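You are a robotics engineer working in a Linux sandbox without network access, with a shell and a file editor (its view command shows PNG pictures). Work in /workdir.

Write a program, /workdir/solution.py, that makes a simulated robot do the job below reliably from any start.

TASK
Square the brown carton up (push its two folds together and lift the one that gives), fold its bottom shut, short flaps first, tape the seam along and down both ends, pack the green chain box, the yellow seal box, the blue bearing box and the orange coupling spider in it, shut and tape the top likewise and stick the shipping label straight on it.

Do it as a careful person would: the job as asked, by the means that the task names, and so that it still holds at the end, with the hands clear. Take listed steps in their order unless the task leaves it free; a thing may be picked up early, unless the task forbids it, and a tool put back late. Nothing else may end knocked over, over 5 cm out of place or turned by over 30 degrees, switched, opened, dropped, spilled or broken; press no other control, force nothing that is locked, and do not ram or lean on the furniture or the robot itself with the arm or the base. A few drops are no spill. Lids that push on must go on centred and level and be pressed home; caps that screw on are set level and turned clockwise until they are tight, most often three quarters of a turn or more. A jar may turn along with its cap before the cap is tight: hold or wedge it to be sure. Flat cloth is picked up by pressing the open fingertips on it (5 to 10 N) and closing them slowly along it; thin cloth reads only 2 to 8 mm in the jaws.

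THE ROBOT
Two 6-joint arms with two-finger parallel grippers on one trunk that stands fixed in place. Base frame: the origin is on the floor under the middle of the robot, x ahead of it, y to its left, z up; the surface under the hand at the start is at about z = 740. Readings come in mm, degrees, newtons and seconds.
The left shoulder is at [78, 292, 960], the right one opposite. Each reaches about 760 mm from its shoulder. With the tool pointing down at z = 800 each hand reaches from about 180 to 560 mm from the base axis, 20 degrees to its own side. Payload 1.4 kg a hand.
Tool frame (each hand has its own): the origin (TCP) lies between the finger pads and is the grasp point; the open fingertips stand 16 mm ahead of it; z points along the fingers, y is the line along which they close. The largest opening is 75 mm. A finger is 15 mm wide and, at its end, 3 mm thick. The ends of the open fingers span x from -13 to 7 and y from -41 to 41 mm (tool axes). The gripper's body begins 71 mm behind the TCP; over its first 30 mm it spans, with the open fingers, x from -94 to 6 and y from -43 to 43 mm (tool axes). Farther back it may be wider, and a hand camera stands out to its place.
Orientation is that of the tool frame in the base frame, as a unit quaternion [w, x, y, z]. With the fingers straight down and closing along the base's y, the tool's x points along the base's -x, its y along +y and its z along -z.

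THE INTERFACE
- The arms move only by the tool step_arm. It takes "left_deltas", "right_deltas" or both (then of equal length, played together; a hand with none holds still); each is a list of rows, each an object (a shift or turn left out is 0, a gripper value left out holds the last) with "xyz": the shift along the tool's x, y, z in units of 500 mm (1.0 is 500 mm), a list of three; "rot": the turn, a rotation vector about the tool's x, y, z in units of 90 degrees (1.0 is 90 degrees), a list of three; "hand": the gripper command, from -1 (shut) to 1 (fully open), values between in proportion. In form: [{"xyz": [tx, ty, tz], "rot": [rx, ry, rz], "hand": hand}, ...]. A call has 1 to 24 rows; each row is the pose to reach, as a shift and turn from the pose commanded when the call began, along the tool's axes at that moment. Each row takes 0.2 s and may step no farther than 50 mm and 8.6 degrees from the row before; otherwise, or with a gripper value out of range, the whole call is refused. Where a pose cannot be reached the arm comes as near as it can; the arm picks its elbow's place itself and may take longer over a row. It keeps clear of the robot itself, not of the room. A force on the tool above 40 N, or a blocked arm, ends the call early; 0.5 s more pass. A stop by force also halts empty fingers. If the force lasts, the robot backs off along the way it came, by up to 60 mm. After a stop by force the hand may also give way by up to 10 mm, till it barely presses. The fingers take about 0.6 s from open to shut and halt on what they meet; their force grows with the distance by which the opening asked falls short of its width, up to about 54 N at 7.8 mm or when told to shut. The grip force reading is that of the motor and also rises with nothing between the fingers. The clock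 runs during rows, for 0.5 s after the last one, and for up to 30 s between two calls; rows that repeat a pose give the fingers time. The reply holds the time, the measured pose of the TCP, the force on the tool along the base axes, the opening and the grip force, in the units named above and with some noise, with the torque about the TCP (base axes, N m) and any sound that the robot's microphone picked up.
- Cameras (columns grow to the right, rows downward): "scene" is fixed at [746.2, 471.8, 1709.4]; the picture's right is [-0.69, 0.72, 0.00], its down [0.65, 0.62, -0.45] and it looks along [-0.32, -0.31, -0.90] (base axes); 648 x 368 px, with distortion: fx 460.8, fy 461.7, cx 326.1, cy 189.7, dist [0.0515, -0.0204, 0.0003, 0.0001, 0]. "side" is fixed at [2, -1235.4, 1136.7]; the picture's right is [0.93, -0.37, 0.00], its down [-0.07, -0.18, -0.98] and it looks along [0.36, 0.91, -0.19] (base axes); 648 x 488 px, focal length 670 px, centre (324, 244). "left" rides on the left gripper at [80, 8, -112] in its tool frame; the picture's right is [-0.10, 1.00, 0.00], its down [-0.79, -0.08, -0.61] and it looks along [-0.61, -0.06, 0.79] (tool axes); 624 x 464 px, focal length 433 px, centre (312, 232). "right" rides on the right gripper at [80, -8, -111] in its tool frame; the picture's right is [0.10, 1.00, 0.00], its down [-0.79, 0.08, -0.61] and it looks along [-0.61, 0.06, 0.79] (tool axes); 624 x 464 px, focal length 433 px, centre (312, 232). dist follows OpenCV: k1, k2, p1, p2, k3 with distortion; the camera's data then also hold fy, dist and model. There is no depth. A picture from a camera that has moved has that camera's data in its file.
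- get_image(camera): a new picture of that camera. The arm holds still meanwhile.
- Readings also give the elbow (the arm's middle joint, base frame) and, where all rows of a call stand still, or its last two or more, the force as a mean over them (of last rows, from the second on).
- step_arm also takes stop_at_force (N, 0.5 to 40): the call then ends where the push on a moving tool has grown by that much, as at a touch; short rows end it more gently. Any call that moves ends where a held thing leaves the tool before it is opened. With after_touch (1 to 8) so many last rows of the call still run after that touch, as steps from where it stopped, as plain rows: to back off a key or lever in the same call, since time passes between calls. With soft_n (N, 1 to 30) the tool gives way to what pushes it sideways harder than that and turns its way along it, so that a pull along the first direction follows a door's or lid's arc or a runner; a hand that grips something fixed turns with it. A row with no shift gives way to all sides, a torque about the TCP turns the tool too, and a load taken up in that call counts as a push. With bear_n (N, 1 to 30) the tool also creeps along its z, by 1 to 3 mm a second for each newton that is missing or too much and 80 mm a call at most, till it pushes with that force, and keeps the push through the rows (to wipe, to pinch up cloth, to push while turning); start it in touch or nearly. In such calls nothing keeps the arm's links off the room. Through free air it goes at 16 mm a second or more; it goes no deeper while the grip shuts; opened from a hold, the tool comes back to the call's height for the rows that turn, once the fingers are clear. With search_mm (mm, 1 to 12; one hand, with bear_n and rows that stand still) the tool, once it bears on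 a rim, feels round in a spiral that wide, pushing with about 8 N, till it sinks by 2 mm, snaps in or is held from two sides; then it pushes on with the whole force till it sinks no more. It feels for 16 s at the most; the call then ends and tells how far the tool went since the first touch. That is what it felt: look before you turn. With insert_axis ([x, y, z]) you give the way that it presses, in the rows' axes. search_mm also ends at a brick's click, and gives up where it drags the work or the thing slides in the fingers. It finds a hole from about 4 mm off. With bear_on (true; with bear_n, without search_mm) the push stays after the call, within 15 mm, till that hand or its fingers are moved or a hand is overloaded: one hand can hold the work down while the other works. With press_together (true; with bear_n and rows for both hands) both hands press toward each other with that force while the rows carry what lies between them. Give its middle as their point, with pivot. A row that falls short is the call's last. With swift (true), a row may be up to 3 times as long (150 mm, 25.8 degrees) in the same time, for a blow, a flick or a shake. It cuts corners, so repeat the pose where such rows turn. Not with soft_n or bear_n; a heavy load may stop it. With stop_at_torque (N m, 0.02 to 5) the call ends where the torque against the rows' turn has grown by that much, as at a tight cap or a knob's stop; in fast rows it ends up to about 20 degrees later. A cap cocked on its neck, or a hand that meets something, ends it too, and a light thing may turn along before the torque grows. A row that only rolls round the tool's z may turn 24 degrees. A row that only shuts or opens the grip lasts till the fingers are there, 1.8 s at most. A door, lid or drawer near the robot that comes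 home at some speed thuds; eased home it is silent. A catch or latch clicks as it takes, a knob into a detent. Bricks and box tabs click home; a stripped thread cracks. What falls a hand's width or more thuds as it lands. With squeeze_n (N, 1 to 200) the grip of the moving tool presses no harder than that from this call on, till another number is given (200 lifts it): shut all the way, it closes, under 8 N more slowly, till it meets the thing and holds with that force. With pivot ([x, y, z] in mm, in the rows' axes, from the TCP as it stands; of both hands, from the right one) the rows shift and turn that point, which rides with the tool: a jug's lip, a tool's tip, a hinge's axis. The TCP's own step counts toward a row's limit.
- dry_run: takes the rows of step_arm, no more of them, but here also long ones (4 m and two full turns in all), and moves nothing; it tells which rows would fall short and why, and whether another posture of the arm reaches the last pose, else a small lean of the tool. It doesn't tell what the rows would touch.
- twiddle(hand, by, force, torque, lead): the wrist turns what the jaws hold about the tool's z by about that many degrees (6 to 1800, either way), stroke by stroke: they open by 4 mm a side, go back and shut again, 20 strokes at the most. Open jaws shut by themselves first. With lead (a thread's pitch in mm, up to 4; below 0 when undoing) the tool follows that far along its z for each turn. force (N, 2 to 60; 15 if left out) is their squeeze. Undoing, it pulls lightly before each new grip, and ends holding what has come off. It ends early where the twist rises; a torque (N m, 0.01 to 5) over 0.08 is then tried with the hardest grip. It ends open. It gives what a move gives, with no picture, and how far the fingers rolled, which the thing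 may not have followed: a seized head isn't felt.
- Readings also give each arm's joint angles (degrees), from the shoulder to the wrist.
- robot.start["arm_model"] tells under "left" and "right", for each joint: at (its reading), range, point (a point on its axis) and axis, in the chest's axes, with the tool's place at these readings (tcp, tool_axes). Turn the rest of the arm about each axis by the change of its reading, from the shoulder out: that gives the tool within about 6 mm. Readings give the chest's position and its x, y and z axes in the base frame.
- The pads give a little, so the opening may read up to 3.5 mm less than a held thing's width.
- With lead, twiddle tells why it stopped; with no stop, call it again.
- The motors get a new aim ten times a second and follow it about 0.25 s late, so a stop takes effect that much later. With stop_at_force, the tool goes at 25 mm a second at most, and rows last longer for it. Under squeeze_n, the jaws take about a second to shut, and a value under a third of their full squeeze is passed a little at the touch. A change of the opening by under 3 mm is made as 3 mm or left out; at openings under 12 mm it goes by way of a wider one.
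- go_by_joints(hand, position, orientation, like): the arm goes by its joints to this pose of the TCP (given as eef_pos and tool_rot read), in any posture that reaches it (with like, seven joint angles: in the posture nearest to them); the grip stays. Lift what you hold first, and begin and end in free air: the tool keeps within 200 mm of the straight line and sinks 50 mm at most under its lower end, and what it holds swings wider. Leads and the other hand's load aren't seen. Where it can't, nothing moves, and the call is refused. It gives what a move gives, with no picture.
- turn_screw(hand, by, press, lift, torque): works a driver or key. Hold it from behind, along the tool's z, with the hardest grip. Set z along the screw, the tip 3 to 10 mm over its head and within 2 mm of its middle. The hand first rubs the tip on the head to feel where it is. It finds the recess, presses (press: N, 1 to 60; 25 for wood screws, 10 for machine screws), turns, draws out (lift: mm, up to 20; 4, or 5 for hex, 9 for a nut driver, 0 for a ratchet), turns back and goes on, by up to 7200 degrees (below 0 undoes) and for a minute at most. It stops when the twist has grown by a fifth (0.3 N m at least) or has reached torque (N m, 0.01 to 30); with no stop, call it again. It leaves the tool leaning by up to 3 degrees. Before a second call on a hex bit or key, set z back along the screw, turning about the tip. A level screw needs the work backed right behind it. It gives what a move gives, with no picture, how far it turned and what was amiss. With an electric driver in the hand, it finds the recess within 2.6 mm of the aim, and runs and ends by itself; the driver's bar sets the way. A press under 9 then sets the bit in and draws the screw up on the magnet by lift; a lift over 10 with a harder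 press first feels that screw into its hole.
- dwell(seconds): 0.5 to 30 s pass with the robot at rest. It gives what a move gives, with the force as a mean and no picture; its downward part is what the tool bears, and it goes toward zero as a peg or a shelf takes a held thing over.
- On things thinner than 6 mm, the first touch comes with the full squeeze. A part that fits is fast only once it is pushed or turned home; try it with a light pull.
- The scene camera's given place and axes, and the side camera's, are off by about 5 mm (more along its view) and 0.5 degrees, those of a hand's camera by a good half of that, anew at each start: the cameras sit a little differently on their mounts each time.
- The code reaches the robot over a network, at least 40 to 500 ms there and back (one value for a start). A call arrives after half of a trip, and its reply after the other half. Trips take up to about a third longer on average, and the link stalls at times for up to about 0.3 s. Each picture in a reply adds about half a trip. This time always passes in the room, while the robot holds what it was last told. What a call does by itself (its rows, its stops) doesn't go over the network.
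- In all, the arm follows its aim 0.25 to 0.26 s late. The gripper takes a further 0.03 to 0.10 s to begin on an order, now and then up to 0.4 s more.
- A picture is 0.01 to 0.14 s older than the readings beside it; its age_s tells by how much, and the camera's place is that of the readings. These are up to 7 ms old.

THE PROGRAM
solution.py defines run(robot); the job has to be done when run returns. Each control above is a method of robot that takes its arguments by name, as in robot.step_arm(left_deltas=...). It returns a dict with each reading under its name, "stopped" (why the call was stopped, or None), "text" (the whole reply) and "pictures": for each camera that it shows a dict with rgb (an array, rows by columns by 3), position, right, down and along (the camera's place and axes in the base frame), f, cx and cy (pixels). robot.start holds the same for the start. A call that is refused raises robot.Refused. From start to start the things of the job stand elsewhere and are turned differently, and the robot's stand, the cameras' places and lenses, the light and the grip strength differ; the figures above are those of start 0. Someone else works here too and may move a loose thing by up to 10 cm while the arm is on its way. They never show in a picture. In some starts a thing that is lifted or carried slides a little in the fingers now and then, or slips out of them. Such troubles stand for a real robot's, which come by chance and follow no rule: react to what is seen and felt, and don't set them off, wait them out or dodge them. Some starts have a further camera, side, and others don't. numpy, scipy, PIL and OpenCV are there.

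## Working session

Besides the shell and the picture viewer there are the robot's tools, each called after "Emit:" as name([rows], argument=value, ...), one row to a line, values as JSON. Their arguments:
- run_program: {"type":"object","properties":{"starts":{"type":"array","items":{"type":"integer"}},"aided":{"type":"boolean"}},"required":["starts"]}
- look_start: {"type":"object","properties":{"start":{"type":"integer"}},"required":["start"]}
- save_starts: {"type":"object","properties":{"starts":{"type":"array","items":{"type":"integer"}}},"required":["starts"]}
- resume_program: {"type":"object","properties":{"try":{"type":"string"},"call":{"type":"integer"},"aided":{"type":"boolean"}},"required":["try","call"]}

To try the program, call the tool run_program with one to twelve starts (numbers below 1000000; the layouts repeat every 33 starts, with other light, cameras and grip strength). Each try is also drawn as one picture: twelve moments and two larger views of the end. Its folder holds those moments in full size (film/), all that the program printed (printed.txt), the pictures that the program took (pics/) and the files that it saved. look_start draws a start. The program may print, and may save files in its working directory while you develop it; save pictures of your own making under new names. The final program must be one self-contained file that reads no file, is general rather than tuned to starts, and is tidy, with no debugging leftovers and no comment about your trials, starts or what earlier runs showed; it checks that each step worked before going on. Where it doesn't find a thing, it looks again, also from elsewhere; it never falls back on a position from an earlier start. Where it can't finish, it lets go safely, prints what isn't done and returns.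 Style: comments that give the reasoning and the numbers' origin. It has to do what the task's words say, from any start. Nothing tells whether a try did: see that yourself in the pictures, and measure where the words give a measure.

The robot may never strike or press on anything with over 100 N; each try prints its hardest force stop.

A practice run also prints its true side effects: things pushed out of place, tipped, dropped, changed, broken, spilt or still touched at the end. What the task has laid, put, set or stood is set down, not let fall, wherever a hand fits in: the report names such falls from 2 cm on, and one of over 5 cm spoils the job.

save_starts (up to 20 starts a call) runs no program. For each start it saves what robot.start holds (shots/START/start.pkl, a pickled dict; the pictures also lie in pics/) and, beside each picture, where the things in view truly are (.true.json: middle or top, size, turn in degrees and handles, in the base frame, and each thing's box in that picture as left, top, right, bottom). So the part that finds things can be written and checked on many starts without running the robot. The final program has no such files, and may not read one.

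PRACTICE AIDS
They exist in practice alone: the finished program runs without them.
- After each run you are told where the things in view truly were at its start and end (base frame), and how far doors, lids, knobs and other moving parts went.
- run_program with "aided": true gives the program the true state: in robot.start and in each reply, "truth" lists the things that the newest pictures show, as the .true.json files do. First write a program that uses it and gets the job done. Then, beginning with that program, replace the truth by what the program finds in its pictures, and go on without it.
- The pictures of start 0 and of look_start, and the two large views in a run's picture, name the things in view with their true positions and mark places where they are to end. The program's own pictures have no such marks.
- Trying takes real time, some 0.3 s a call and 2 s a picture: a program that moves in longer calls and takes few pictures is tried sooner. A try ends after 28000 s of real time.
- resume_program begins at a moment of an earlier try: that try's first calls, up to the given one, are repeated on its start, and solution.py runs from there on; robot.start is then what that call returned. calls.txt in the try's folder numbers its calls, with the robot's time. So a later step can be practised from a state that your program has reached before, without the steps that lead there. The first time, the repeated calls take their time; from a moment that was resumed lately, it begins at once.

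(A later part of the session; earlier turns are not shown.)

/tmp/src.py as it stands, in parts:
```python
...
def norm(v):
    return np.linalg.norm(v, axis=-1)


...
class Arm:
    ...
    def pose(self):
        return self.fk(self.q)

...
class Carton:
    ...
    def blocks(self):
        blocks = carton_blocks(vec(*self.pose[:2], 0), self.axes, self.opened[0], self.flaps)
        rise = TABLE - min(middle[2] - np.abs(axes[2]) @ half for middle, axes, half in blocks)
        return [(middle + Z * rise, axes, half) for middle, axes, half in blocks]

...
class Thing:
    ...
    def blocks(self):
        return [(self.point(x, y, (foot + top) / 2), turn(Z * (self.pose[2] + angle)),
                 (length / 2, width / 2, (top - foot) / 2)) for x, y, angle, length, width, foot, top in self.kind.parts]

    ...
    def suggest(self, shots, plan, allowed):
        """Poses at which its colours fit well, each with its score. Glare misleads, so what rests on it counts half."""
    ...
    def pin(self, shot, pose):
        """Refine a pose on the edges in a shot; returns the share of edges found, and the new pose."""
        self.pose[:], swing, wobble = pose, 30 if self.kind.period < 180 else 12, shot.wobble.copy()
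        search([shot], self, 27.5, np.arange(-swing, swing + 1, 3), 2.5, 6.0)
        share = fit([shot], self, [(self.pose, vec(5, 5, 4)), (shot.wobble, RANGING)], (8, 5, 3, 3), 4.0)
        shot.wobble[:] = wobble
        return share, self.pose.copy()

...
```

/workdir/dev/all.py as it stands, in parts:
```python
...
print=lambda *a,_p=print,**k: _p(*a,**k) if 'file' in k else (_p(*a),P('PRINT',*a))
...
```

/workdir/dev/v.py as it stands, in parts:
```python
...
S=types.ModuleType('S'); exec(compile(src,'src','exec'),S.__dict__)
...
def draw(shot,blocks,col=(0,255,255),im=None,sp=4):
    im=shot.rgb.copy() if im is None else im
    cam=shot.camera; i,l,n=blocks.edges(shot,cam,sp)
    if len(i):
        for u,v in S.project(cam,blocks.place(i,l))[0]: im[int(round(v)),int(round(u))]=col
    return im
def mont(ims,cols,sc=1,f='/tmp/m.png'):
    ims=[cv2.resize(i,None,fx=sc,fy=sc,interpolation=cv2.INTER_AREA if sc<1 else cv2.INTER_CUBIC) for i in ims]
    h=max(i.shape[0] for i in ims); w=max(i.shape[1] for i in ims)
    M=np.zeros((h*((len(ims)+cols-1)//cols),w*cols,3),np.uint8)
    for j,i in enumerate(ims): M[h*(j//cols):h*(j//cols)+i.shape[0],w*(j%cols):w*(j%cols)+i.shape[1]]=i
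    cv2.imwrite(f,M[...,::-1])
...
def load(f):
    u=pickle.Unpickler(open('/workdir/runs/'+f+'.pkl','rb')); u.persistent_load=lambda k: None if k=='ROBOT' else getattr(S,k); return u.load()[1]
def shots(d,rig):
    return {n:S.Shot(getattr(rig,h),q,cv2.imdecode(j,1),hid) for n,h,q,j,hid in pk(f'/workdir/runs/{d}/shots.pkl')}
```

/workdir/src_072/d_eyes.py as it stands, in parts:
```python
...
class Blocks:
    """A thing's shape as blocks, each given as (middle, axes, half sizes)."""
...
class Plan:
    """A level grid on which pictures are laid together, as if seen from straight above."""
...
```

```bash
cd /workdir && head -3 runs/073_start48/log.txt | cut -c1-250; grep -n "sight.*label" runs/073_start48/log.txt | head -8; cat src/e_things.py
```

```text
[ 280. -555.] car[465  47 -90] tap[ 520 -208    2] lab[ 545 -373    0] gre[555 486 -62] yel[414 520   2] blu[390 336 -20] ora[614 247 -54]
MARK k0 57 t=136 real=230
## 0 clear the work spot
118:   sight 678 label  True 0.43 [ 545.7 -370.2    0.1] 
119:   sight 680 label  True 0.53 [ 568.6 -385.6 -179.7] 
120:   sight 682 label  True 0.39 [ 547.5 -369.4 -359.7] 
121:   sight 684 label  True 0.56 [ 567.3 -387.9 -540. ] 
122:   sight 686 label  True 0.44 [ 546.2 -369.6 -719.8] 
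123:   sight 688 label  True 0.57 [ 567.4 -387.5 -899.9] 
126:   sight 718 label  True 0.55 [  547.3  -366.1 -1079.8] 
127:   sight 721 label  True 0.57 [  568.5  -386.  -1259.6] 
# -------------------------------------------------------------------- things

# The carton as measured in pictures: inside sizes, board, hinge heights above its middle, flaps.
LONG, SHORT, BOARD = 210.0, 150.0, 3.4
HINGE = {LONG: 50.5, SHORT: 46.5}
FLAP, SLOT = 74.5, 3.5


def carton_blocks(middle, axes, opened, flaps):
    """Walls and flaps of a carton. Its x runs along the long walls and its z through the tube; `opened` is the
    angle between its walls, and `flaps` holds the angles of the four flaps at +z, then of those at -z."""
    corners = [s * LONG / 2 * X + t * SHORT / 2 * heading(opened) for s, t in ((-1, -1), (1, -1), (1, 1), (-1, 1))]
    walls, leaves = [], [[], []]
    for k, length in enumerate((LONG, SHORT, LONG, SHORT)):
        a, b = corners[k], corners[(k + 1) % 4]
        along = (b - a) / length
        out = vec(along[1], -along[0], 0)
        centre = (a + b) / 2 + out * BOARD / 2
        walls.append((centre, vec(along, out, Z).T, (length / 2, BOARD / 2, HINGE[length])))
        for end, up in enumerate((Z, -Z)):
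            angle = flaps[4 * end + k]
            way, face = cos(angle) * up - sin(angle) * out, cos(angle) * out + sin(angle) * up
            leaves[end].append((centre + up * HINGE[length] + way * FLAP / 2, vec(along, face, way).T,
                                (length / 2 - SLOT, BOARD / 2, FLAP / 2)))
    return [(middle + axes @ c, axes @ R, half) for c, R, half in walls + leaves[0] + leaves[1]]


class Carton:
    """The carton at pose (x, y, yaw). `attitude` holds its axes at yaw 0; its z points to its bottom flaps.
    It starts flat, with its walls 2 degrees apart, as the folds do not shut quite."""

    name = 'carton'

    def __init__(self, pose, attitude=vec(X, Z, -Y).T, opened=2.0, flaps=(0,) * 8):
        self.pose, self.attitude, self.opened, self.flaps = vec(*pose), attitude, vec(opened), vec(*flaps)

    def moved(self, pose):
        return Carton(pose, self.attitude, self.opened[0], self.flaps)

    @property
    def axes(self):
        return turn(Z * self.pose[2]) @ self.attitude

    def blocks(self):
        blocks = carton_blocks(vec(*self.pose[:2], 0), self.axes, self.opened[0], self.flaps)
        rise = TABLE - min(middle[2] - np.abs(axes[2]) @ half for middle, axes, half in blocks)
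        return [(middle + Z * rise, axes, half) for middle, axes, half in blocks]

    @property
    def middle(self):
        return np.mean([wall[0] for wall in self.blocks()[:4]], 0)

    def corners(self):
        signs = vec(*((a, b, c) for a in (-1, 1) for b in (-1, 1) for c in (-1, 1)))
        return np.concatenate([middle + signs * half @ axes.T for middle, axes, half in self.blocks()])

    def boxes(self):
        local = self.corners() @ self.axes
        return [Box(self.axes @ (local.max(0) + local.min(0)) / 2, np.ptp(local, axis=0) / 2, self.axes)]

    def points(self):
        return self.corners()[::3]

    def wall(self, towards):
        """The wall that faces most nearly that way: its number, its middle and its outward normal."""
        walls = self.blocks()[:4]
        k = int(np.argmax([axes[:, 1] @ towards for _, axes, _ in walls]))
        return k, walls[k][0], walls[k][1][:, 1]

    def flap(self, towards):
        """That wall's upper flap on the standing carton: its number, its hinge's middle and the way inward."""
        k, middle, out = self.wall(towards)
        return k + 4 * (self.axes[2, 2] < 0), middle + Z * HINGE[(LONG, SHORT)[k % 2]], -out

    def lengthwise(self, near):
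        """The heading of its length, of the two the one nearer to `near`."""
        return near + wrap(bearing(self.axes[:, 0]) - near, 180)


def rectangle(length, width, x=0.0, y=0.0):
    return lambda u, v: (np.abs(u - x) < length / 2) & (np.abs(v - y) < width / 2)


# Colours as tests on (lightness, redness, yellowness, glare); limits from pictures in many lights.
COLOURS = {
    'brown': lambda light, red, yellow, _: (np.abs(red) < 0.3) & (yellow > -0.3) & (yellow < 0.45),
    'card': lambda light, red, yellow, _: (np.abs(red + 0.05) < 0.25) & (yellow > 0.09) & (yellow < 0.45),
    'green': lambda light, red, yellow, _: (red < -0.9) & (yellow > -0.4),
    'yellow': lambda light, red, yellow, _: (yellow > 0.5) & (red < 0.1),
    'blue': lambda light, red, yellow, _: (red < -0.8) & (yellow < -0.75),
    'orange': lambda light, red, yellow, _: (red > 0.35) & (yellow > 0.2),
    'pale orange': lambda light, red, yellow, _: (red > 0.35) & (yellow > 0.2) | (light > 0.2) & (red > -0.3) & (yellow < 0.08),
    'red': lambda light, red, yellow, _: (red > 0.6) & (yellow < 0.15),
    'white': lambda light, red, yellow, _: (light > 0.1) & (red < -0.25) & (red > -0.9) & (yellow < -0.1),
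    'grey': lambda light, red, yellow, _: (light < 0.05) & (red < -0.35) & (red > -1.1) & (yellow < -0.25),
}
GLOSSY = ('yellow', 'orange')


def glossy(colour):
    """Gloss washes yellow and orange out in about half of the views from above, but then they outshine the bench."""
    return lambda *tones: COLOURS[colour](*tones) | (tones[3] > 0.12) & (tones[1] > -0.75) & (colour in GLOSSY)


# The goods: colour, length, width, height.
GOODS = {'green chain box': ('green', 100, 50, 24), 'yellow seal box': ('yellow', 88, 48, 30),
         'blue bearing box': ('blue', 55, 55, 20), 'orange coupling spider': ('orange', 54, 52, 18)}
LABEL_LENGTH, LABEL_WIDTH, LABEL_HEIGHT = 114.0, 76.0, 75.0
# The tape gun's x runs along its handle toward the roller, from the roll's middle; it lies on its steel plate.
HANDLE_Y, HANDLE_HEIGHT = -26.0, 28.0
ROLLER, ROLLER_RADIUS, GUN_WEIGHT = vec(108, -60, 29), 12.0, 4.1


def disc(radius):
    return lambda u, v: np.hypot(u, v) < radius


class Kind:
    """What a loose thing looks like.

    parts: its blocks as (x, y, turn, length, width, foot, top); marks: its coloured patches as (colour, height,
    outline); period: the turn after which it looks the same; bulk: boxes round it as (x, y, length, width, top);
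    width and squeeze: how thick it is where it is gripped, and how hard."""

    def __init__(self, parts, marks, period, bulk, width=0, squeeze=0):
        self.parts, self.marks, self.period, self.bulk = parts, marks, period, bulk
        self.width, self.squeeze = width, squeeze


def good_kind(colour, length, width, height):
    bulk = [(0, 0, length, width, height)]
    if colour == 'orange':
        legs = [(0, 0, angle, length, 10.2, 0, height) for angle in (0, 60, 120)]
        return Kind(legs, [(colour, height - 4, disc(24))], 60, bulk, 48, 10)
    return Kind([(0, 0, 0, length, width, 0, height)], [(colour, height - 4, rectangle(length, width))],
                90 if length == width else 180, bulk, width, 12)


KINDS = {name: good_kind(*good) for name, good in GOODS.items()}
KINDS['tape gun'] = Kind(
    [(-122, HANDLE_Y, 0, 125, 18, 12, 44)] + [(0, 0, angle, 108, 19, 5, 52) for angle in range(0, 180, 20)]
    + [(*ROLLER[:2], angle, 23, 7.6, 5, 53) for angle in range(0, 180, 36)],
    [('red', 38, rectangle(125, 24, -122, HANDLE_Y)), ('red', 52, disc(37))], 360,
    [(-122, HANDLE_Y, 126, 22, 45), (-8, 0, 128, 110, 58), (75, -45, 94, 60, 54)], 23, 200)
# The feeder's origin is its label's middle, and its x runs from the label's free end to the stuck one.
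KINDS['label feeder'] = Kind(
    [(27, 0, 0, 108, 116, 0, 74), (-31, 0, 0, 8, 98, 71, 74), (0, 0, 0, LABEL_LENGTH, LABEL_WIDTH, 74.8, 75.2)],
    [('white', 75, rectangle(LABEL_LENGTH, LABEL_WIDTH)),
     ('grey', 74, lambda u, v: rectangle(108, 116, 27)(u, v) & ~rectangle(LABEL_LENGTH, LABEL_WIDTH)(u, v))], 360,
    [(12, 0, 138, 116, 76)])
LID = 2 * HINGE[LONG] + BOARD
KINDS['label'] = Kind([(0, 0, 0, LABEL_LENGTH, LABEL_WIDTH, LID, LID + 0.4)],
                      [('white', LID, rectangle(LABEL_LENGTH, LABEL_WIDTH))], 180, [(0, 0, LABEL_LENGTH, LABEL_WIDTH, LID)])


class Thing:
    """A loose thing on the bench, at pose (x, y, yaw); `home` is the pose from which it was first taken."""

    def __init__(self, name):
        self.name, self.pose, self.home = name, vec(0, 0, 0), None

    @property
    def kind(self):
        return KINDS[self.name]

    @property
    def axes(self):
        return turn(Z * self.pose[2])

    def point(self, x=0.0, y=0.0, z=0.0):
        return vec(*self.pose[:2], TABLE) + self.axes @ vec(x, y, z)

    def blocks(self):
        return [(self.point(x, y, (foot + top) / 2), turn(Z * (self.pose[2] + angle)),
                 (length / 2, width / 2, (top - foot) / 2)) for x, y, angle, length, width, foot, top in self.kind.parts]

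    def boxes(self):
        return [Box(self.point(x, y, top / 2), (length / 2, width / 2, top / 2), self.axes)
                for x, y, length, width, top in self.kind.bulk]

    def points(self):
        """Points spread over its top, for a camera to aim at."""
        return np.concatenate([patch(box.middle + Z * box.half[2], box.half, self.pose[2], 3) for box in self.boxes()])

    def suggest(self, shots, plan, allowed):
        """Poses at which its colours fit well, each with its score. Glare misleads, so what rests on it counts half."""
        yaws = self.pose[2] + np.arange(-self.kind.period / 2, self.kind.period / 2, 6)
        size = max(norm(vec(abs(x) + length / 2, abs(y) + width / 2)) for x, y, length, width, _ in self.kind.bulk)
        for weight, test in ((1, COLOURS.get), (0.5, glossy))[:1 + (self.kind.marks[0][0] in GLOSSY)]:
            marks = [(plan.share(shots, TABLE + height, test(colour)), outline) for colour, height, outline in self.kind.marks]
            for score, pose in islice(plan.match(marks, yaws, size + 5 * plan.cell, allowed), 4):
                if score > 0.06:
                    yield weight * score, pose

    def pin(self, shot, pose):
        """Refine a pose on the edges in a shot; returns the share of edges found, and the new pose."""
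        self.pose[:], swing, wobble = pose, 30 if self.kind.period < 180 else 12, shot.wobble.copy()
        search([shot], self, 27.5, np.arange(-swing, swing + 1, 3), 2.5, 6.0)
        share = fit([shot], self, [(self.pose, vec(5, 5, 4)), (shot.wobble, RANGING)], (8, 5, 3, 3), 4.0)
        shot.wobble[:] = wobble
        return share, self.pose.copy()

    def locate(self, shots, plan, allowed):
        """Find it in the shots: its colours suggest places, and its edges decide. Chance alone puts up to half of
        them on some edge. If it is not found, it keeps its pose."""
        before, best = self.pose.copy(), (0.68, None)
        for score, self.pose[:] in list(self.suggest(shots, plan, allowed)):
            pose, views = self.pose.copy(), [shot for shot in shots if shot.shows(self.points(), shot.camera).mean() > 0.6]
            pins = [self.pin(shot, pose) for shot in sorted(views, key=lambda shot: norm(shot.camera[0] - self.point()))[:3]]
            worth = 0.3 * score + sum(share for share, _ in pins) / max(len(pins), 1)
            if worth > best[0]:
                best = worth, np.median([pinned for _, pinned in pins] + [pose] * (len(pins) > 1), 0)
        self.pose[:] = before if best[1] is None else best[1]
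        return best[1] is not None
```

```bash
cd /workdir && cat src/f_survey.py; cat dev/v.py; cat dev/tsight.py
```

```text
# -------------------------------------------------------------------- survey

BENCH = Plan((130, -720), (900, 720), 5.0)
# The two fingertips' outlines in the left hand's picture, in pixels from the middle of each tip.
TIP_OUTLINES = vec([(-42.7, 53), (-4.5, 0.2), (4.7, 1), (12.5, 26), (13.3, 69)],
                   [(-1.5, 70), (-6.3, 27.8), (-4.2, 1.3), (4.5, -0.2), (46, 47.8)])


def overview(rig, arm):
    """Four pictures that cover an arm's half of the bench."""
    rig.go(rig.other(arm), REST)
    shots = [look(rig, arm, patch(vec(x, y * arm.side, TABLE), (160, 190)), (400, 520), 45)
             for x, y in ((330, 450), (620, 450), (620, 120), (330, 120))]
    # The bench top is the commonest brown; the carton is yellower, hence a lower percentile there.
    tones = np.concatenate([shot.tones[shot.clear] for shot in shots])
    brown = tones[(np.abs(tones[:, 1:] - 0.62) < 0.32).all(1)]
    arm.bench_tone = vec(*(np.percentile(brown[:, k], share) for k, share in enumerate((50, 50, 40))))
    return shots


def measure_mount(arm, shots):
    """Where the camera sits on its hand, from where the open fingertips appear."""
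    p, R = arm.pose
    tips = p + vec((6, -39 * arm.side, 16), (6, 39 * arm.side, 16)) @ R.T

    def pixels(shift):
        return project(arm.camera(arm.q, np.r_[shift, 0, 0, 0]), tips)[0]

    found = []
    for expected, corners in zip(pixels([0, 0, 0]), TIP_OUTLINES * (arm.side, 1)):
        points = np.concatenate([np.linspace(a, b, 8)[1:-1] for a, b in zip(corners, corners[1:])])
        normals = np.repeat(unit(np.diff(corners, axis=0)) @ vec([0, 1], [-1, 0]), 6, 0)
        places = expected + np.stack(np.meshgrid(*[np.arange(-28, 28.1, 0.5)] * 2), -1).reshape(-1, 1, 2)
        contrast = sum(np.minimum(norm(shot.sample(shot.tones, places + points + normals)
                                       - shot.sample(shot.tones, places + points - normals)), 1).mean(1)
                       for shot in shots)
        found.append(places[contrast.argmax(), 0])
    arm.mount[:3] = least_squares(lambda shift: (pixels(shift) - found).ravel(), np.zeros(3)).x


def spot_flat_carton(shots):
    """Rough place and turn of the flat carton, up to a half turn."""
    card = BENCH.share(shots, TABLE + 8, COLOURS['card'])
    return Carton(next(BENCH.match([(card, rectangle(LONG + SHORT, 250))], np.arange(-135, 45, 3), 260))[1])


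def calibrate(rig, carton):
    """Find both arms' errors from pictures of the flat carton, taken in postures as unlike as can be.
    Moves `carton` to its place and returns the pictures; None if they do not agree."""
    shots = []
    for arm in rig.arms[::-1]:
        rig.go(rig.other(arm), REST, 75)
        q, seen = viewpoints(rig, arm, patch(carton.middle, (180, 125), carton.pose[2]), (280, 460), 35, count=80000)
        q = q[seen.mean(1) >= min(0.6, np.percentile(seen.mean(1), 70))]
        chosen = [q[0]]
        while len(chosen) < 8:
            chosen.append(q[norm((q[:, None] - chosen) * (1, 1, 1, 1, 1, 0.6)).min(1).argmax()])
        for posture in sorted(chosen, key=lambda posture: posture[5]):
            if rig.route(arm, posture, 75) is not None:
                rig.go(arm, posture, 75)
                shots.append(snap(rig, arm))
        measure_mount(arm, [shot for shot in shots if shot.arm is arm])
    return shots if solve_errors(rig, shots, carton) else None


def solve_errors(rig, shots, carton):
    # Spreads: the joints, the mount and the base err about this much from start to start.
    errors = [unknown for arm in rig.arms for unknown in
              ((arm.offset, vec(0.7, 0.7, 0.7, 2.5, 2.5, 2.5)), (arm.mount, vec(0.5, 0.5, 0.5, 0.3, 0.3, 0.3)),
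               (arm.seat, vec(6, 4, 4, 0.4, 0.7, 0)))]
    fit(shots, carton, errors + [(carton.pose, vec(15, 15, 3))], (45, 35, 25, 16, 10, 6, 4))
    # The slots between the flaps lie off the middle and tell the carton from its half-turned twin.
    shares = [[fit([shot], carton.moved(carton.pose + (0, 0, half)), [(shot.wobble, WOBBLE)], (4, 3), keep=False)
               for shot in shots] for half in (0, 180)]
    carton.pose[2] += 180 * np.mean(shares, 1).argmax()
    return np.percentile(np.max(shares, 0), 15) > 0.55


def bench_edges(shots):
    """The bench top's front, right and left edges: the sharpest steps between brown and not brown. Its sides are
    sought together, 1210 mm apart, as each is only partly in view."""
    brown = BENCH.share(shots, TABLE, COLOURS['brown'])
    xs, ys = BENCH.xy[:, 0, 0], BENCH.xy[0, :, 1]

    def rise(profile):
        return np.convolve(np.pad(profile, (5, 4), 'edge'), np.repeat([1, -1], 5), 'valid')

    front = xs[np.argmax(rise(brown[:, np.abs(ys) < 450].mean(1)) * (xs < 450))]
    across, cells = rise(brown[(xs > front + 40) & (xs < front + 400)].mean(0)), int(1210 / BENCH.cell)
    right = ys[np.argmax(across[:-cells] - across[cells:])]
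    return front, right, right + 1210


def card_boxes(shots):
    """The instruction card, an A3 sheet that leans back by 26 degrees on a stand, from the white strip at its foot."""
    foot = BENCH.share(shots, TABLE + 2, COLOURS['white']) - BENCH.share(shots, TABLE + 2, COLOURS['brown'])
    _, (x, y, yaw) = next(BENCH.match([(foot, rectangle(30, 420, 15))], np.arange(-18, 19, 2), 240, BENCH.xy[..., 0] > 500))
    axes, leaning = turn(Z * yaw), turn(Z * yaw) @ turn(Y * 26)
    return [Box(vec(x, y, TABLE) + leaning @ vec(15, 0, 150), (20, 215, 152), leaning),
            Box(vec(x, y, TABLE) + axes @ vec(115, 0, 60), (85, 215, 60), axes)]


class Bench:
    """The bench top's edges, and the spot at which the carton is worked on."""

    def __init__(self, front, right, left):
        self.front, self.right, self.left = front, right, left
        # Nearer than 430 the leaning tape gun would meet the robot; the standing carton needs 120 of bench.
        self.spot = vec(max(430, front + 120), 20, TABLE)

    def bears(self, points, margin):
        x, y = points[..., 0], points[..., 1]
        return (x > self.front + margin) & (x < self.front + 560) & (y > self.right + margin) & (y < self.left - margin)


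def vacant(rig, plan, thing):
    """The cells of a plan where a thing may be: about the bench, and not in the card or in another thing."""
    points = np.dstack([plan.xy, np.full(plan.xy.shape[:2], TABLE + 5)])
    return rig.bench.bears(points, -30) & np.all([box.distance(points) > 5 for box in rig.boxes([thing])], 0)


def survey(rig):
    """Calibrate the arms and find everything. Till then, the hands keep high and away from the card's place."""
    stand = rig.fixtures
    rig.fixtures = stand + [Box((500, 0, 770), (400, 700, 60)), Box((850, 50, 900), (240, 320, 170))]
    for _ in range(3):
        for arm in rig.arms:
            arm.offset, arm.seat, arm.mount = np.zeros((3, 6))
        shots = overview(rig, rig.left) + overview(rig, rig.right)
        carton = spot_flat_carton(shots)
        more = calibrate(rig, carton)
        if more:
            break
    else:
        raise Trouble('the flat carton was not found')
    rig.bench = Bench(*bench_edges(shots + more))
    rig.fixtures = stand + card_boxes(shots + more)
    rig.things.append(carton)
    rig.carton, rig.gun, rig.feeder, *_ = things = [carton, *map(Thing, ('tape gun', 'label feeder', *GOODS))]
    # The large things come first, as the tape roll is as orange as the spider.
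    for thing in things[1:]:
        if not thing.locate(shots + more, BENCH, vacant(rig, BENCH, thing)):
            seek(rig, rig.left, thing)
        rig.things.append(thing)
    rig.go(rig.left, REST)


def sight(rig, thing, shot):
    """Find a thing in one picture, within 150 mm of where it was."""
    plan = Plan(thing.pose[:2] - 300, thing.pose[:2] + 300, 3.0)
    return thing.locate([shot], plan, (norm(plan.xy - thing.pose[:2]) < 150) & vacant(rig, plan, thing))


def seek(rig, arm, thing):
    """Look for a thing all over the bench, with more and more pictures."""
    shots = []
    for hand in (arm, rig.other(arm)) * 2:
        shots += overview(rig, hand)
        if thing.locate(shots, BENCH, vacant(rig, BENCH, thing)):
            return
    raise Trouble(f'the {thing.name} was not found')


def find(rig, arm, thing):
    """Look for a thing where it was, from farther and from elsewhere each time, and then all over the bench."""
    shots = []
    for distance in ((240, 340), (300, 400), (400, 520)):
        try:
            shots.append(look(rig, arm, thing.points(), distance, 45 if shots else 60, unlike=shots))
        except Trouble:
            continue
        if sight(rig, thing, shots[-1]):
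            return
    seek(rig, arm, thing)
import sys,os,pickle,glob,types,numpy as np,cv2
src=''.join(open(f).read() for f in sorted(glob.glob('/workdir/src/[a-y]_*.py')))
S=types.ModuleType('S'); exec(compile(src,'src','exec'),S.__dict__)
open('/tmp/src.py','w').write(src)
np.set_printoptions(precision=1,suppress=True,linewidth=200)
def pk(f):
    f=open(f,'rb'); L=[]
    while True:
        try: L.append(pickle.load(f))
        except EOFError: return L
def q_of(arm,pc):
    # joint readings from the picture's own camera data
    place=np.array(pc['position']); A=np.array([pc['right'],pc['down'],pc['along']]).T
    q0=np.array([0,0,100,70,90,0.]); c,a=arm.camera(q0,np.zeros(6)); p,R=arm.fk(q0)
    tool=A@a.T@R
    return arm.ik(place-tool@(R.T@(c-p)),tool)[0]
def draw(shot,blocks,col=(0,255,255),im=None,sp=4):
    im=shot.rgb.copy() if im is None else im
    cam=shot.camera; i,l,n=blocks.edges(shot,cam,sp)
    if len(i):
        for u,v in S.project(cam,blocks.place(i,l))[0]: im[int(round(v)),int(round(u))]=col
    return im
def mont(ims,cols,sc=1,f='/tmp/m.png'):
    ims=[cv2.resize(i,None,fx=sc,fy=sc,interpolation=cv2.INTER_AREA if sc<1 else cv2.INTER_CUBIC) for i in ims]
    h=max(i.shape[0] for i in ims); w=max(i.shape[1] for i in ims)
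    M=np.zeros((h*((len(ims)+cols-1)//cols),w*cols,3),np.uint8)
    for j,i in enumerate(ims): M[h*(j//cols):h*(j//cols)+i.shape[0],w*(j%cols):w*(j%cols)+i.shape[1]]=i
    cv2.imwrite(f,M[...,::-1])
NOB=(np.zeros((1,3)),np.zeros(1))
def over(d):
    sh,cal,c0,c,T=pickle.load(open(f'/workdir/runs/{d}/over.pkl','rb')); arms={h:S.Arm(h) for h in('left','right')}
    for a,k in zip(arms.values(),cal): a.offset,a.seat,a.mount,a.bench_tone=k
    return arms,[S.Shot(arms[h],q,rgb,hid) for h,q,rgb,hid in sh],c,T
def ortho(shots,low,high,cell,z,yaw=0,org=(0,0),mode='median'):
    pl=S.Plan(low,high,cell); P=np.dstack([pl.xy@S.turn(S.Z*yaw)[:2,:2].T+org,np.full(pl.xy.shape[:2],z)]); L=[]
    for s in shots:
        uv=S.project(s.camera,P.reshape(-1,3))[0].reshape(pl.xy.shape); im=np.float32(s.sample(s.rgb,uv)); im[~S.lookup(s.clear,uv)]=np.nan; L.append(im)
    import warnings; warnings.simplefilter('ignore')
    return np.ascontiguousarray(np.uint8(np.nan_to_num(np.nanmedian(L,0)))[::-1,::-1])
import json
def truth(st):
    T={}
    for f in sorted(glob.glob(f'/workdir/shots/{st}/pics/*.true.json')):
        j=json.load(open(f)); j=j if isinstance(j,list) else next(v for v in j.values() if isinstance(v,list))
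        T.update({t['name']:t for t in j})
    return T
def layout(st):
    """a Rig with the true layout of a start (bench edges and card guessed)"""
    from fake import Fake
    T=truth(st); rig=S.Rig(Fake(st)); c=T.get('carton leaflet')
    B=json.load(open('/workdir/dev/benches.json')).get(str(st))
    rig.bench=S.Bench(*B[:3]); x,y,yaw=B[3:]; ax=S.turn(S.Z*yaw); le=ax@S.turn(S.Y*26)
    rig.fixtures+=[S.Box(S.vec(x,y,740)+le@S.vec(15,0,150),(20,215,152),le),S.Box(S.vec(x,y,740)+ax@S.vec(115,0,60),(85,215,60),ax)]
    for n in ('tape gun','label feeder',*S.GOODS):
        t=S.Thing(n); tt=T[{'tape gun':'red tape gun','label feeder':'shipping label'}.get(n,n)]
        t.pose[:]=*tt.get('centre',tt.get('top'))[:2],tt['yaw']+90*('label' in n)
        if n=='tape gun': t.pose[:2]+=(t.axes@[30.5,9.5,0])[:2]
        rig.things.append(t)
    tt=T['brown carton']; rig.things.append(S.Carton((*(np.array(tt['centre'][:2])+75*S.heading(tt['yaw'])[:2]),tt['yaw'])))
    return rig
def load(f):
    u=pickle.Unpickler(open('/workdir/runs/'+f+'.pkl','rb')); u.persistent_load=lambda k: None if k=='ROBOT' else getattr(S,k); return u.load()[1]
def shots(d,rig):
    return {n:S.Shot(getattr(rig,h),q,cv2.imdecode(j,1),hid) for n,h,q,j,hid in pk(f'/workdir/runs/{d}/shots.pkl')}
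# replays the sightings of logged runs with the present finder
import sys; sys.path.insert(0,'dev')
from tsurvey import *
import re,ast
def one(d):
    rig=load(d+'/k0'); sh=shots(d,rig); res=[]; marks=[(int(l.split()[2]),l.split()[1]) for l in open(f'runs/{d}/log.txt') if l.startswith('MARK k')]
    b=S.bench_edges([s for n,s in sh.items() if marks[0][0]-56<n<marks[0][0]]); 
    for l in open(f'runs/{d}/log.txt'):
        m=re.match(r'   sight (\d+) (......) (True|False) (\S+) \[(.*?)\] (.*)',l)
        if not m: continue
        n=int(m[1]); r=load(d+'/'+([k for c,k in marks if c<n] or ['k0'])[-1]); r.left,r.right=r.arms=rig.arms; r.bench=S.Bench(*b)
        t=[t for t in r.things if t.name.startswith(m[2].strip())]
        if not t: continue
        t=t[0]
        if m[2] in('tape g','label ') or not m[6].strip():
            if m[3]=='False': continue
            *T,yaw=map(float,m[5].split())
        else: T,yaw=ast.literal_eval(m[6])
        t.pose[:]=T[0]+10,T[1]-10,yaw+5
        r.things=[x for x in r.things if x is t or x.name=='carton']
        if not sh[n].shows(t.point(z=20)[None],sh[n].camera)[0]: continue
        ok=S.sight(r,t,sh[n]); e=S.norm(t.pose[:2]-T[:2]); res.append(m[2][0]+margin(t).replace('0.','.')+('!%d@%d'%(e,n) if ok and e>(25 if m[2][0] not in 'tl' else 4) else '')+('' if ok else 'F'+m[3][0]+str(n)))
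    return ' '.join([d]+res)
if __name__=='__main__':
    from multiprocessing import Pool
    for r in Pool(2).map(one,sys.argv[1:] or RUNS): print(r)
```

```bash
cd /workdir && cat > /tmp/a.py <<'E'
import sys; sys.path.insert(0,'dev')
from v import *
d='073_start48'; rig=load(d+'/k17'); sh=shots(d,rig)
f=rig.feeder; print(f.pose)
ims=[]
for n in (678,680,682):
    s=sh[n]; f.pose[:]=545.7,-370.2,0
    sh_,p=f.pin(s,f.pose.copy()); print(n,sh_,p)
    ims.append(draw(s,S.Blocks(f.blocks())) if hasattr(S,'Blocks') else s.rgb)
    plan=S.Plan(f.pose[:2]-300,f.pose[:2]+300,3.0)
    f.pose[:]=545.7,-370.2,0
    for sc,po in list(f.suggest([s],plan,(S.norm(plan.xy-f.pose[:2])<150))): print('   ',round(sc,2),po,f.pin(s,po))
mont(ims,3,0.8)
E
python3 /tmp/a.py; cat src/d_eyes.py
```

```text
[ 545.4 -373.1   -0.2]
678 0.8374384236453202 [ 545.8 -370.     0.1]
    0.85 [ 545.8 -370.     0. ] (np.float64(0.8423645320197044), array([ 545.7, -370. ,    0.1]))
    0.56 [ 545.8 -370.  -180. ] (np.float64(0.47058823529411764), array([ 569.8, -369.3, -179.8]))
    0.52 [ 566.8 -352.   -90. ] (np.float64(0.5822784810126582), array([ 575.2, -344.3,  -90. ]))
    0.44 [ 566.8 -388.    90. ] (np.float64(0.458128078817734), array([ 575.1, -386.1,   90.1]))
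680 0.811965811965812 [ 548.3 -366.8    1.2]
    0.68 [ 545.3 -369.8    0. ] (np.float64(0.811965811965812), array([ 548.3, -366.8,    1.2]))
    0.62 [ 545.3 -369.8 -180. ] (np.float64(0.5630252100840336), array([ 568.6, -385.5, -179.7]))
    0.4 [ 563.3 -387.8   90. ] (np.float64(0.575), array([ 581.9, -395. ,   90.7]))
    0.36 [ 524.3 -351.8  -90. ] (np.float64(0.5221238938053098), array([ 545.6, -370.3,  -89.6]))
682 0.7577639751552795 [ 547.3 -369.3    0.2]
    0.86 [ 547.3 -369.3    0. ] (np.float64(0.7515527950310559), array([ 547.3, -369.3,    0.2]))
    0.57 [ 547.3 -369.3 -180. ] (np.float64(0.4221105527638191), array([ 570.8, -368.4, -179.8]))
    0.53 [ 568.3 -351.3  -90. ] (np.float64(0.44385026737967914), array([ 569.3, -353.2,  -89.5]))
    0.47 [ 568.3 -384.3   90. ] (np.float64(0.421875), array([ 569.7, -398.7,   90.6]))
# ------------------------------------------------------------------ pictures

WIDTH, HEIGHT, FOCAL = 624, 464, 433.0
CENTRE = vec(311.5, 231.5)
WOBBLE = vec(1, 1, 1, 0.2, 0.2, 0.2)    # what a calibrated camera still errs from picture to picture
RANGING = vec(0, 0, 8, 0, 0, 0)         # and its distance from a thing, which only a near one of known size reveals
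# What the left hand's own open fingers and body hide in its picture; the right hand's is the mirror image.
OWN_HAND = [[(195, 183), (208, 200), (206, 440), (0, 464), (10, 380), (150, 235)],
            [(424, 163), (416, 175), (440, 372), (624, 372), (624, 330), (520, 245)],
            [(318, 380), (624, 365), (624, 464), (206, 464), (206, 440), (318, 432)]]


def open_view(arm):
    hidden = np.zeros((HEIGHT, WIDTH), np.uint8)
    for corners in OWN_HAND:
        cv2.fillPoly(hidden, [np.int32(corners)], 1)
    return cv2.dilate(hidden, np.ones((25, 25), np.uint8))[:, ::arm.side] == 0


def project(camera, points):
    """Pixels and depths of points for one camera or a stack of cameras."""
    place, axes = camera
    v = (points - place[..., None, :]) @ axes
    return CENTRE + FOCAL * v[..., :2] / np.maximum(v[..., 2:], 1), v[..., 2]


def lookup(mask, pixels):
    """A mask's values at pixels; False outside the picture."""
    u, v = np.round(np.moveaxis(pixels, -1, 0)).astype(int)
    inside = (u >= 0) & (u < WIDTH) & (v >= 0) & (v < HEIGHT)
    return inside & mask[np.clip(v, 0, HEIGHT - 1), np.clip(u, 0, WIDTH - 1)]


def behind_balls(eye, points, centres, radii):
    """Which points are hidden from the eye (or eyes) by any of the balls."""
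    sight = points - eye[..., None, :]
    to_ball = centres - eye[..., None, :]
    along = unit(sight) @ np.swapaxes(to_ball, -1, -2)
    miss = (to_ball ** 2).sum(-1)[..., None, :] - along ** 2
    return ((miss < radii ** 2) & (along > 0) & (along < norm(sight)[..., None])).any(-1)


class Shot:
    """A hand camera's picture with the joint readings at which it was taken."""

    def __init__(self, arm, reading, rgb, hiding):
        self.arm, self.reading, self.rgb, self.hiding = arm, reading, rgb, hiding
        self.clear = open_view(arm)
        self.wobble = np.zeros(6)
        # Logarithms make edges equally strong in light and shade; differences of them give the hue.
        r, g, b = np.moveaxis(np.log(cv2.GaussianBlur(np.float32(rgb), (0, 0), 0.8) + 10), -1, 0)
        self.tones = np.dstack([(r + 2 * g + b) / 4, 2.5 * (r - g), 2 * (g - b)])
        self.soft = cv2.GaussianBlur(self.tones, (0, 0), 1.5)

    @property
    def camera(self):
        return self.arm.camera(self.reading + self.arm.offset, self.arm.mount + self.wobble)

    @property
    def hues(self):
        """Tones against the bench top's, which takes the camera's colour cast out, and the glare: how much lighter
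        a place is than its wider surroundings."""
        around = cv2.medianBlur(np.uint8(self.tones[::4, ::4, 0] * 45), 61) / np.float32(45)
        return np.dstack([np.float32(self.tones - self.arm.bench_tone), self.tones[..., 0] - cv2.resize(around, (WIDTH, HEIGHT))])

    def shows(self, points, camera):
        return lookup(self.clear, project(camera, points)[0]) & ~behind_balls(camera[0], points, *self.hiding)

    def sample(self, image, pixels):
        flat = np.float32(pixels).reshape(len(pixels), -1, 2)
        values = cv2.remap(image, flat, None, cv2.INTER_LINEAR, borderMode=cv2.BORDER_REPLICATE)
        return values.reshape(*pixels.shape[:-1], -1)


def rays(camera, pixels):
    return unit(np.concatenate([(pixels - CENTRE) / FOCAL, np.ones((*pixels.shape[:-1], 1))], -1)) @ camera[1].T


class Blocks:
    """A thing's shape as blocks, each given as (middle, axes, half sizes)."""

    def __init__(self, blocks):
        self.middle, self.axes, self.half = (np.array(part, float) for part in zip(*blocks))

    def place(self, index, local):
        return self.middle[index] + np.einsum('nij,nj->ni', self.axes[index], local * self.half[index])

    def cast(self, eye, directions):
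        """For each ray the block that it meets first (-1: none), the distance and the face's normal."""
        origin = np.einsum('bij,bi->bj', self.axes, eye - self.middle)
        way = np.einsum('bij,ni->nbj', self.axes, directions) + 1e-9
        near = (-np.sign(way) * self.half - origin) / way
        far = (np.sign(way) * self.half - origin) / way
        depth = np.where((near.max(-1) < far.min(-1)) & (near.max(-1) > 0), near.max(-1), np.inf)
        first, n = depth.argmin(1), np.arange(len(directions))
        face = near[n, first].argmax(-1)
        normal = -self.axes[first, :, face] * np.sign(way[n, first, face])[:, None]
        return np.where(np.isfinite(depth[n, first]), first, -1), depth[n, first], normal

    def edges(self, shot, camera, spacing):
        """Points on the edges that the shot should show: block, place in it, and the outward normal in the picture."""
        index, local, along = [], [], []
        for b, half in enumerate(self.half):
            eye = (camera[0] - self.middle[b]) @ self.axes[b]
            for k, i, j in ((0, 1, 2), (1, 2, 0), (2, 0, 1)):
                count = int(2 * half[k] / spacing)
                for si, sj in ((1, 1), (1, -1), (-1, 1), (-1, -1)):
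                    faces = int(si * eye[i] > half[i]) + int(sj * eye[j] > half[j])
                    # A board's narrow side hardly differs from its face, so only its outline counts.
                    if count and (faces == 1 or faces == 2 and half.min() > 5):
                        points = np.zeros((count, 3))
                        points[:, k], points[:, i], points[:, j] = (np.arange(count) * 2 + 1) / count - 1, si, sj
                        index += [b] * count
                        local += list(points)
                        along += [self.axes[b, :, k]] * count
        index, local = np.array(index), np.array(local)
        points = self.place(index, local)
        pixels = project(camera, points)[0]
        normal = unit(project(camera, points + along)[0] - pixels + 1e-9) @ vec([0, 1], [-1, 0])
        normal *= np.sign(((pixels - project(camera, self.middle[index])[0]) * normal).sum(1) + 1e-9)[:, None]
        inner, outer = (self.cast(camera[0], rays(camera, pixels + s * normal)) for s in (-0.7, 2.5))
        distinct = (outer[0] < 0) | (outer[1] > norm(points - camera[0]) + 12) | ((inner[2] * outer[2]).sum(1) < 0.7)
        unhidden = (inner[1] > norm(points - camera[0]) - 8) & (outer[1] > norm(points - camera[0]) - 8)
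        keep = distinct & unhidden & shot.shows(points, camera)
        return index[keep], local[keep], normal[keep]


def find_edges(shot, pixels, normals, reach):
    """The strongest edge within `reach` pixels along each normal: its offset and its strength."""
    steps = np.arange(-reach - 1, reach + 2)
    sideways = normals @ vec([0, 1], [-1, 0])
    grid = (pixels[:, None, None] + steps[:, None, None] * normals[:, None, None]
            + vec(-2, 0, 2)[:, None] * sideways[:, None, None])
    profile = shot.sample(shot.tones, grid).mean(2)
    slope = norm(profile[:, 2:] - profile[:, :-2]) * lookup(shot.clear, grid[:, 1:-1, 1])
    peak = np.zeros_like(slope)
    peak[:, 1:-1] = slope[:, 1:-1] * (slope[:, 1:-1] >= np.maximum(slope[:, 2:], slope[:, :-2]))
    best = (np.sqrt(np.minimum(peak, 0.5)) * np.exp(-0.5 * (steps[1:-1] / reach) ** 2)).argmax(1).clip(1, 2 * reach - 1)
    before, at, after = (slope[np.arange(len(best)), best + k] for k in (-1, 0, 1))
    fraction = np.clip((after - before) / (2 * np.maximum(2 * at - before - after, 1e-6)), -0.5, 0.5)
    return best - reach + fraction, peak[np.arange(len(best)), best]


def fit(shots, thing, unknowns, reaches=(12, 8, 5, 3, 3), spacing=7.0, keep=True):
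    """Adjust the unknowns till the thing's edges lie on those in the shots.

    Each unknown is (array, spread): the array is changed in place, and held to its first value with that
    spread. Returns the share of the expected edge points that were found within 1.5 pixels or 1.3 mm."""
    slots = [(array, k) for array, spread in unknowns for k in np.flatnonzero(np.broadcast_to(spread, array.shape))]
    spreads = np.concatenate([np.broadcast_to(spread, array.shape).ravel() for array, spread in unknowns])
    spreads = spreads[spreads > 0]
    prior = vec(*(array[k] for array, k in slots))

    def misses(values):
        for (array, k), value in zip(slots, values):
            array[k] = value
        blocks = Blocks(thing.blocks())
        return np.concatenate([(project(shot.camera, blocks.place(index, local))[0] * normal).sum(1) - target
                               for shot, index, local, normal, target in matches])

    values = prior.copy()
    for reach in reaches:
        blocks, matches, strength, within = Blocks(thing.blocks()), [], [], []
        for shot in shots:
            camera = shot.camera
            index, local, normal = blocks.edges(shot, camera, spacing)
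            if len(index):
                pixels, depth = project(camera, blocks.place(index, local))
                offset, found = find_edges(shot, pixels, normal, reach)
                matches.append((shot, index, local, normal, (pixels * normal).sum(1) + offset))
                strength.append(found)
                within.append(np.clip(1.3 * FOCAL / depth, 1.5, 3))
        if not matches:
            return 0.0
        # Grain alone gives slopes of about 0.03. Points along one edge err together, so each counts a quarter.
        trust = 0.25 * np.clip((np.concatenate(strength) - 0.03) / 0.1, 0, 1)
        miss = misses(values)
        slopes = np.column_stack([misses(values + step) - miss for step in np.eye(len(values)) * 0.01]) / 0.01
        change = np.zeros(len(values))
        for scale in np.geomspace(reach, max(1, reach / 4), 8):
            weight = trust / (1 + ((miss + slopes @ change) / scale) ** 2) ** 2
            change = -np.linalg.solve(slopes.T @ (slopes * weight[:, None]) + np.diag(spreads ** -2.0),
                                      slopes.T @ (weight * miss) + (values - prior) / spreads ** 2)
        values = values + change
        miss = misses(values)
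    if not keep:
        misses(prior)
    return np.mean((np.abs(miss) < np.concatenate(within)) & (trust > 0.05))


def contrast(shots, thing, shifts, spacing):
    """For each shift of a thing the sum of the contrasts across its edges in the shots, and the number of points."""
    blocks, total, count = Blocks(thing.blocks()), np.zeros(len(shifts)), 0
    for shot in shots:
        index, local, normal = blocks.edges(shot, shot.camera, spacing)
        if len(index):
            pixels = project(shot.camera, (blocks.place(index, local) + shifts[:, None]).reshape(-1, 3))[0]
            pixels = pixels.reshape(len(shifts), -1, 2)
            step = norm(shot.sample(shot.soft, pixels + 2.5 * normal) - shot.sample(shot.soft, pixels - 2.5 * normal))
            total += (np.sqrt(np.minimum(step, 0.8)) * lookup(shot.clear, pixels)).sum(1)
            count += len(index)
    return total, count


def search(shots, thing, span, yaws, step=3.0, spacing=9.0):
    """Try shifts of up to `span` mm and these turns on a thing; leave it where its edges meet the most contrast."""
    pose = thing.pose
    steps = np.arange(-span, span + 1, step)
    shifts = np.stack(np.meshgrid(steps, steps, [0]), -1).reshape(-1, 3)
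    first, best = pose.copy(), (-1, pose.copy())
    for yaw in yaws:
        pose[2] = first[2] + yaw
        total, count = contrast(shots, thing, shifts, spacing)
        if total.max() / (count + 10) > best[0]:
            best = total.max() / (count + 10), np.r_[first[:2] + shifts[total.argmax(), :2], pose[2:]]
    pose[:] = best[1]
    return best[0]


def sweep(shots, thing, angles, k, values):
    """Try these values for one of a thing's angles and leave it at the best; an edge on plain card counts against."""
    scores = []
    for angles[k] in values:
        total, count = contrast(shots, thing, np.zeros((1, 3)), 7.0)
        scores.append(total[0] - 0.3 * count)
    angles[k] = values[np.argmax(scores)]


def viewpoints(rig, arm, points, distance, lowest=50, side=None, count=30000):
    """Postures from which the hand's camera sees the points, and which of them each one shows."""
    random, middle = rig.random, points.mean(0)
    up = random.uniform(lowest, min(90, lowest + 50), count)
    round_ = random.uniform(-180, 180, count) if side is None else random.normal(side, 15, count)
    back = np.column_stack([cos(up) * cos(round_), cos(up) * sin(round_), sin(up)])
    right = unit(np.cross(back, random.normal(size=(count, 3))))
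    # The free part of the picture is its upper half, so the camera aims 12 degrees under the middle.
    axes = np.stack([right, np.cross(right, back), -back], -1) @ turn(X * -12)
    place, own_axes = arm.camera(arm.q)
    p, R = arm.pose
    tool = axes @ own_axes.T @ R
    eye = middle + back * random.uniform(*distance, (count, 1))
    q, spare = arm.ik(eye - tool @ (R.T @ (place - p)), tool)
    q = q[spare > 8][:500]
    q = q[rig.clearance(arm, q, 75) > 30]
    cameras = arm.camera(q)
    return q, lookup(open_view(arm), project(cameras, points)[0]) & ~behind_balls(cameras[0], points, *rig.other(arm).screen)


def snap(rig, arm):
    rgb = rig.robot.get_image(camera=arm.name)['pictures'][arm.name]['rgb']
    return Shot(arm, arm.reading, rgb, rig.other(arm).screen)


def look(rig, arm, points, distance=(300, 480), lowest=50, side=None, facing=None, unlike=()):
    """A picture of the points from a posture that shows most of them and is not far away. It may be wanted from
    a `side`, square to a face that is `facing` some way, or from elsewhere than the shots `unlike`."""
    for widen in (0, 60, 150):
        q, seen = viewpoints(rig, arm, points, (distance[0], distance[1] + widen), lowest - widen / 6, side)
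        views, worth = unit(arm.camera(q)[0] - points.mean(0)), seen.mean(1)
        if facing is not None:
            worth = worth * np.minimum(views @ facing * 2, 1)
        for shot in unlike:
            worth = worth * np.clip(norm(views - unit(shot.camera[0] - points.mean(0))) * 2, 0.3, 1)
        for best in np.argsort(np.abs(q - arm.q).max(1) / 600 - worth)[:3]:
            if rig.route(arm, q[best], 75) is not None:
                rig.go(arm, q[best], 75)
                return snap(rig, arm)
    raise Trouble(f'the {arm.name} camera finds no view')


def patch(middle, half, yaw=0.0, count=5):
    """A level grid of points."""
    steps = np.linspace(-1, 1, count)
    return vec(*(middle + a * half[0] * heading(yaw) + b * half[1] * heading(yaw + 90) for a in steps for b in steps))


class Plan:
    """A level grid on which pictures are laid together, as if seen from straight above."""

    def __init__(self, low, high, cell):
        self.low, self.cell = vec(*low), cell
        self.xy = np.stack(np.meshgrid(*(np.arange(a, b, cell) for a, b in zip(low, high)), indexing='ij'), -1)

    def lay(self, shots, z, colour):
        """For each shot and cell: 1 where that colour is seen at height z, 0 where another is, NaN if unseen."""
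        points = np.dstack([self.xy, np.full(self.xy.shape[:2], z)])
        layers = []
        for shot in shots:
            camera = shot.camera
            pixels = project(camera, points.reshape(-1, 3))[0].reshape(self.xy.shape)
            seen = lookup(shot.clear, pixels)
            seen[seen] = ~behind_balls(camera[0], points[seen], *shot.hiding)
            layers.append(np.where(seen, colour(*np.moveaxis(shot.sample(shot.hues, pixels), -1, 0)), np.nan))
        return np.array(layers)

    def share(self, shots, z, colour):
        layers = self.lay(shots, z, colour)
        return np.nansum(layers, 0) / np.maximum(np.isfinite(layers).sum(0), 1)

    def match(self, parts, yaws, size, allowed=True):
        """Yields the poses at which outlines fit best, each unlike those before it, with their scores. Each part is
        (share map, test of points in the thing's axes); a score is the share inside less that in a band round it."""
        steps = np.arange(-int(size / self.cell), int(size / self.cell) + 1) * self.cell
        grid, scores = np.stack(np.meshgrid(steps, steps, indexing='ij'), -1), np.zeros((len(yaws), *self.xy.shape[:2]))
        for score, yaw in zip(scores, yaws):
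            for share, outline in parts:
                inside = np.uint8(outline(*np.moveaxis(grid @ turn(Z * yaw)[:2, :2], -1, 0)))
                band = cv2.dilate(inside, np.ones((9, 9), np.uint8)) - inside
                kernel = np.float32(inside / inside.sum() - band / band.sum()) / len(parts)
                score += cv2.filter2D(np.float32(share), -1, kernel, borderType=cv2.BORDER_CONSTANT) * allowed
        while True:
            k, *cell = np.unravel_index(scores.argmax(), scores.shape)
            yield scores.max(), np.append(self.xy[tuple(cell)], yaws[k])
            alike = np.abs(wrap(yaws - yaws[k])) < (50 if np.ptp(yaws) > 180 else 180)
            scores[alike[:, None, None] & (norm(self.xy - self.xy[tuple(cell)]) < 35)] = 0
```

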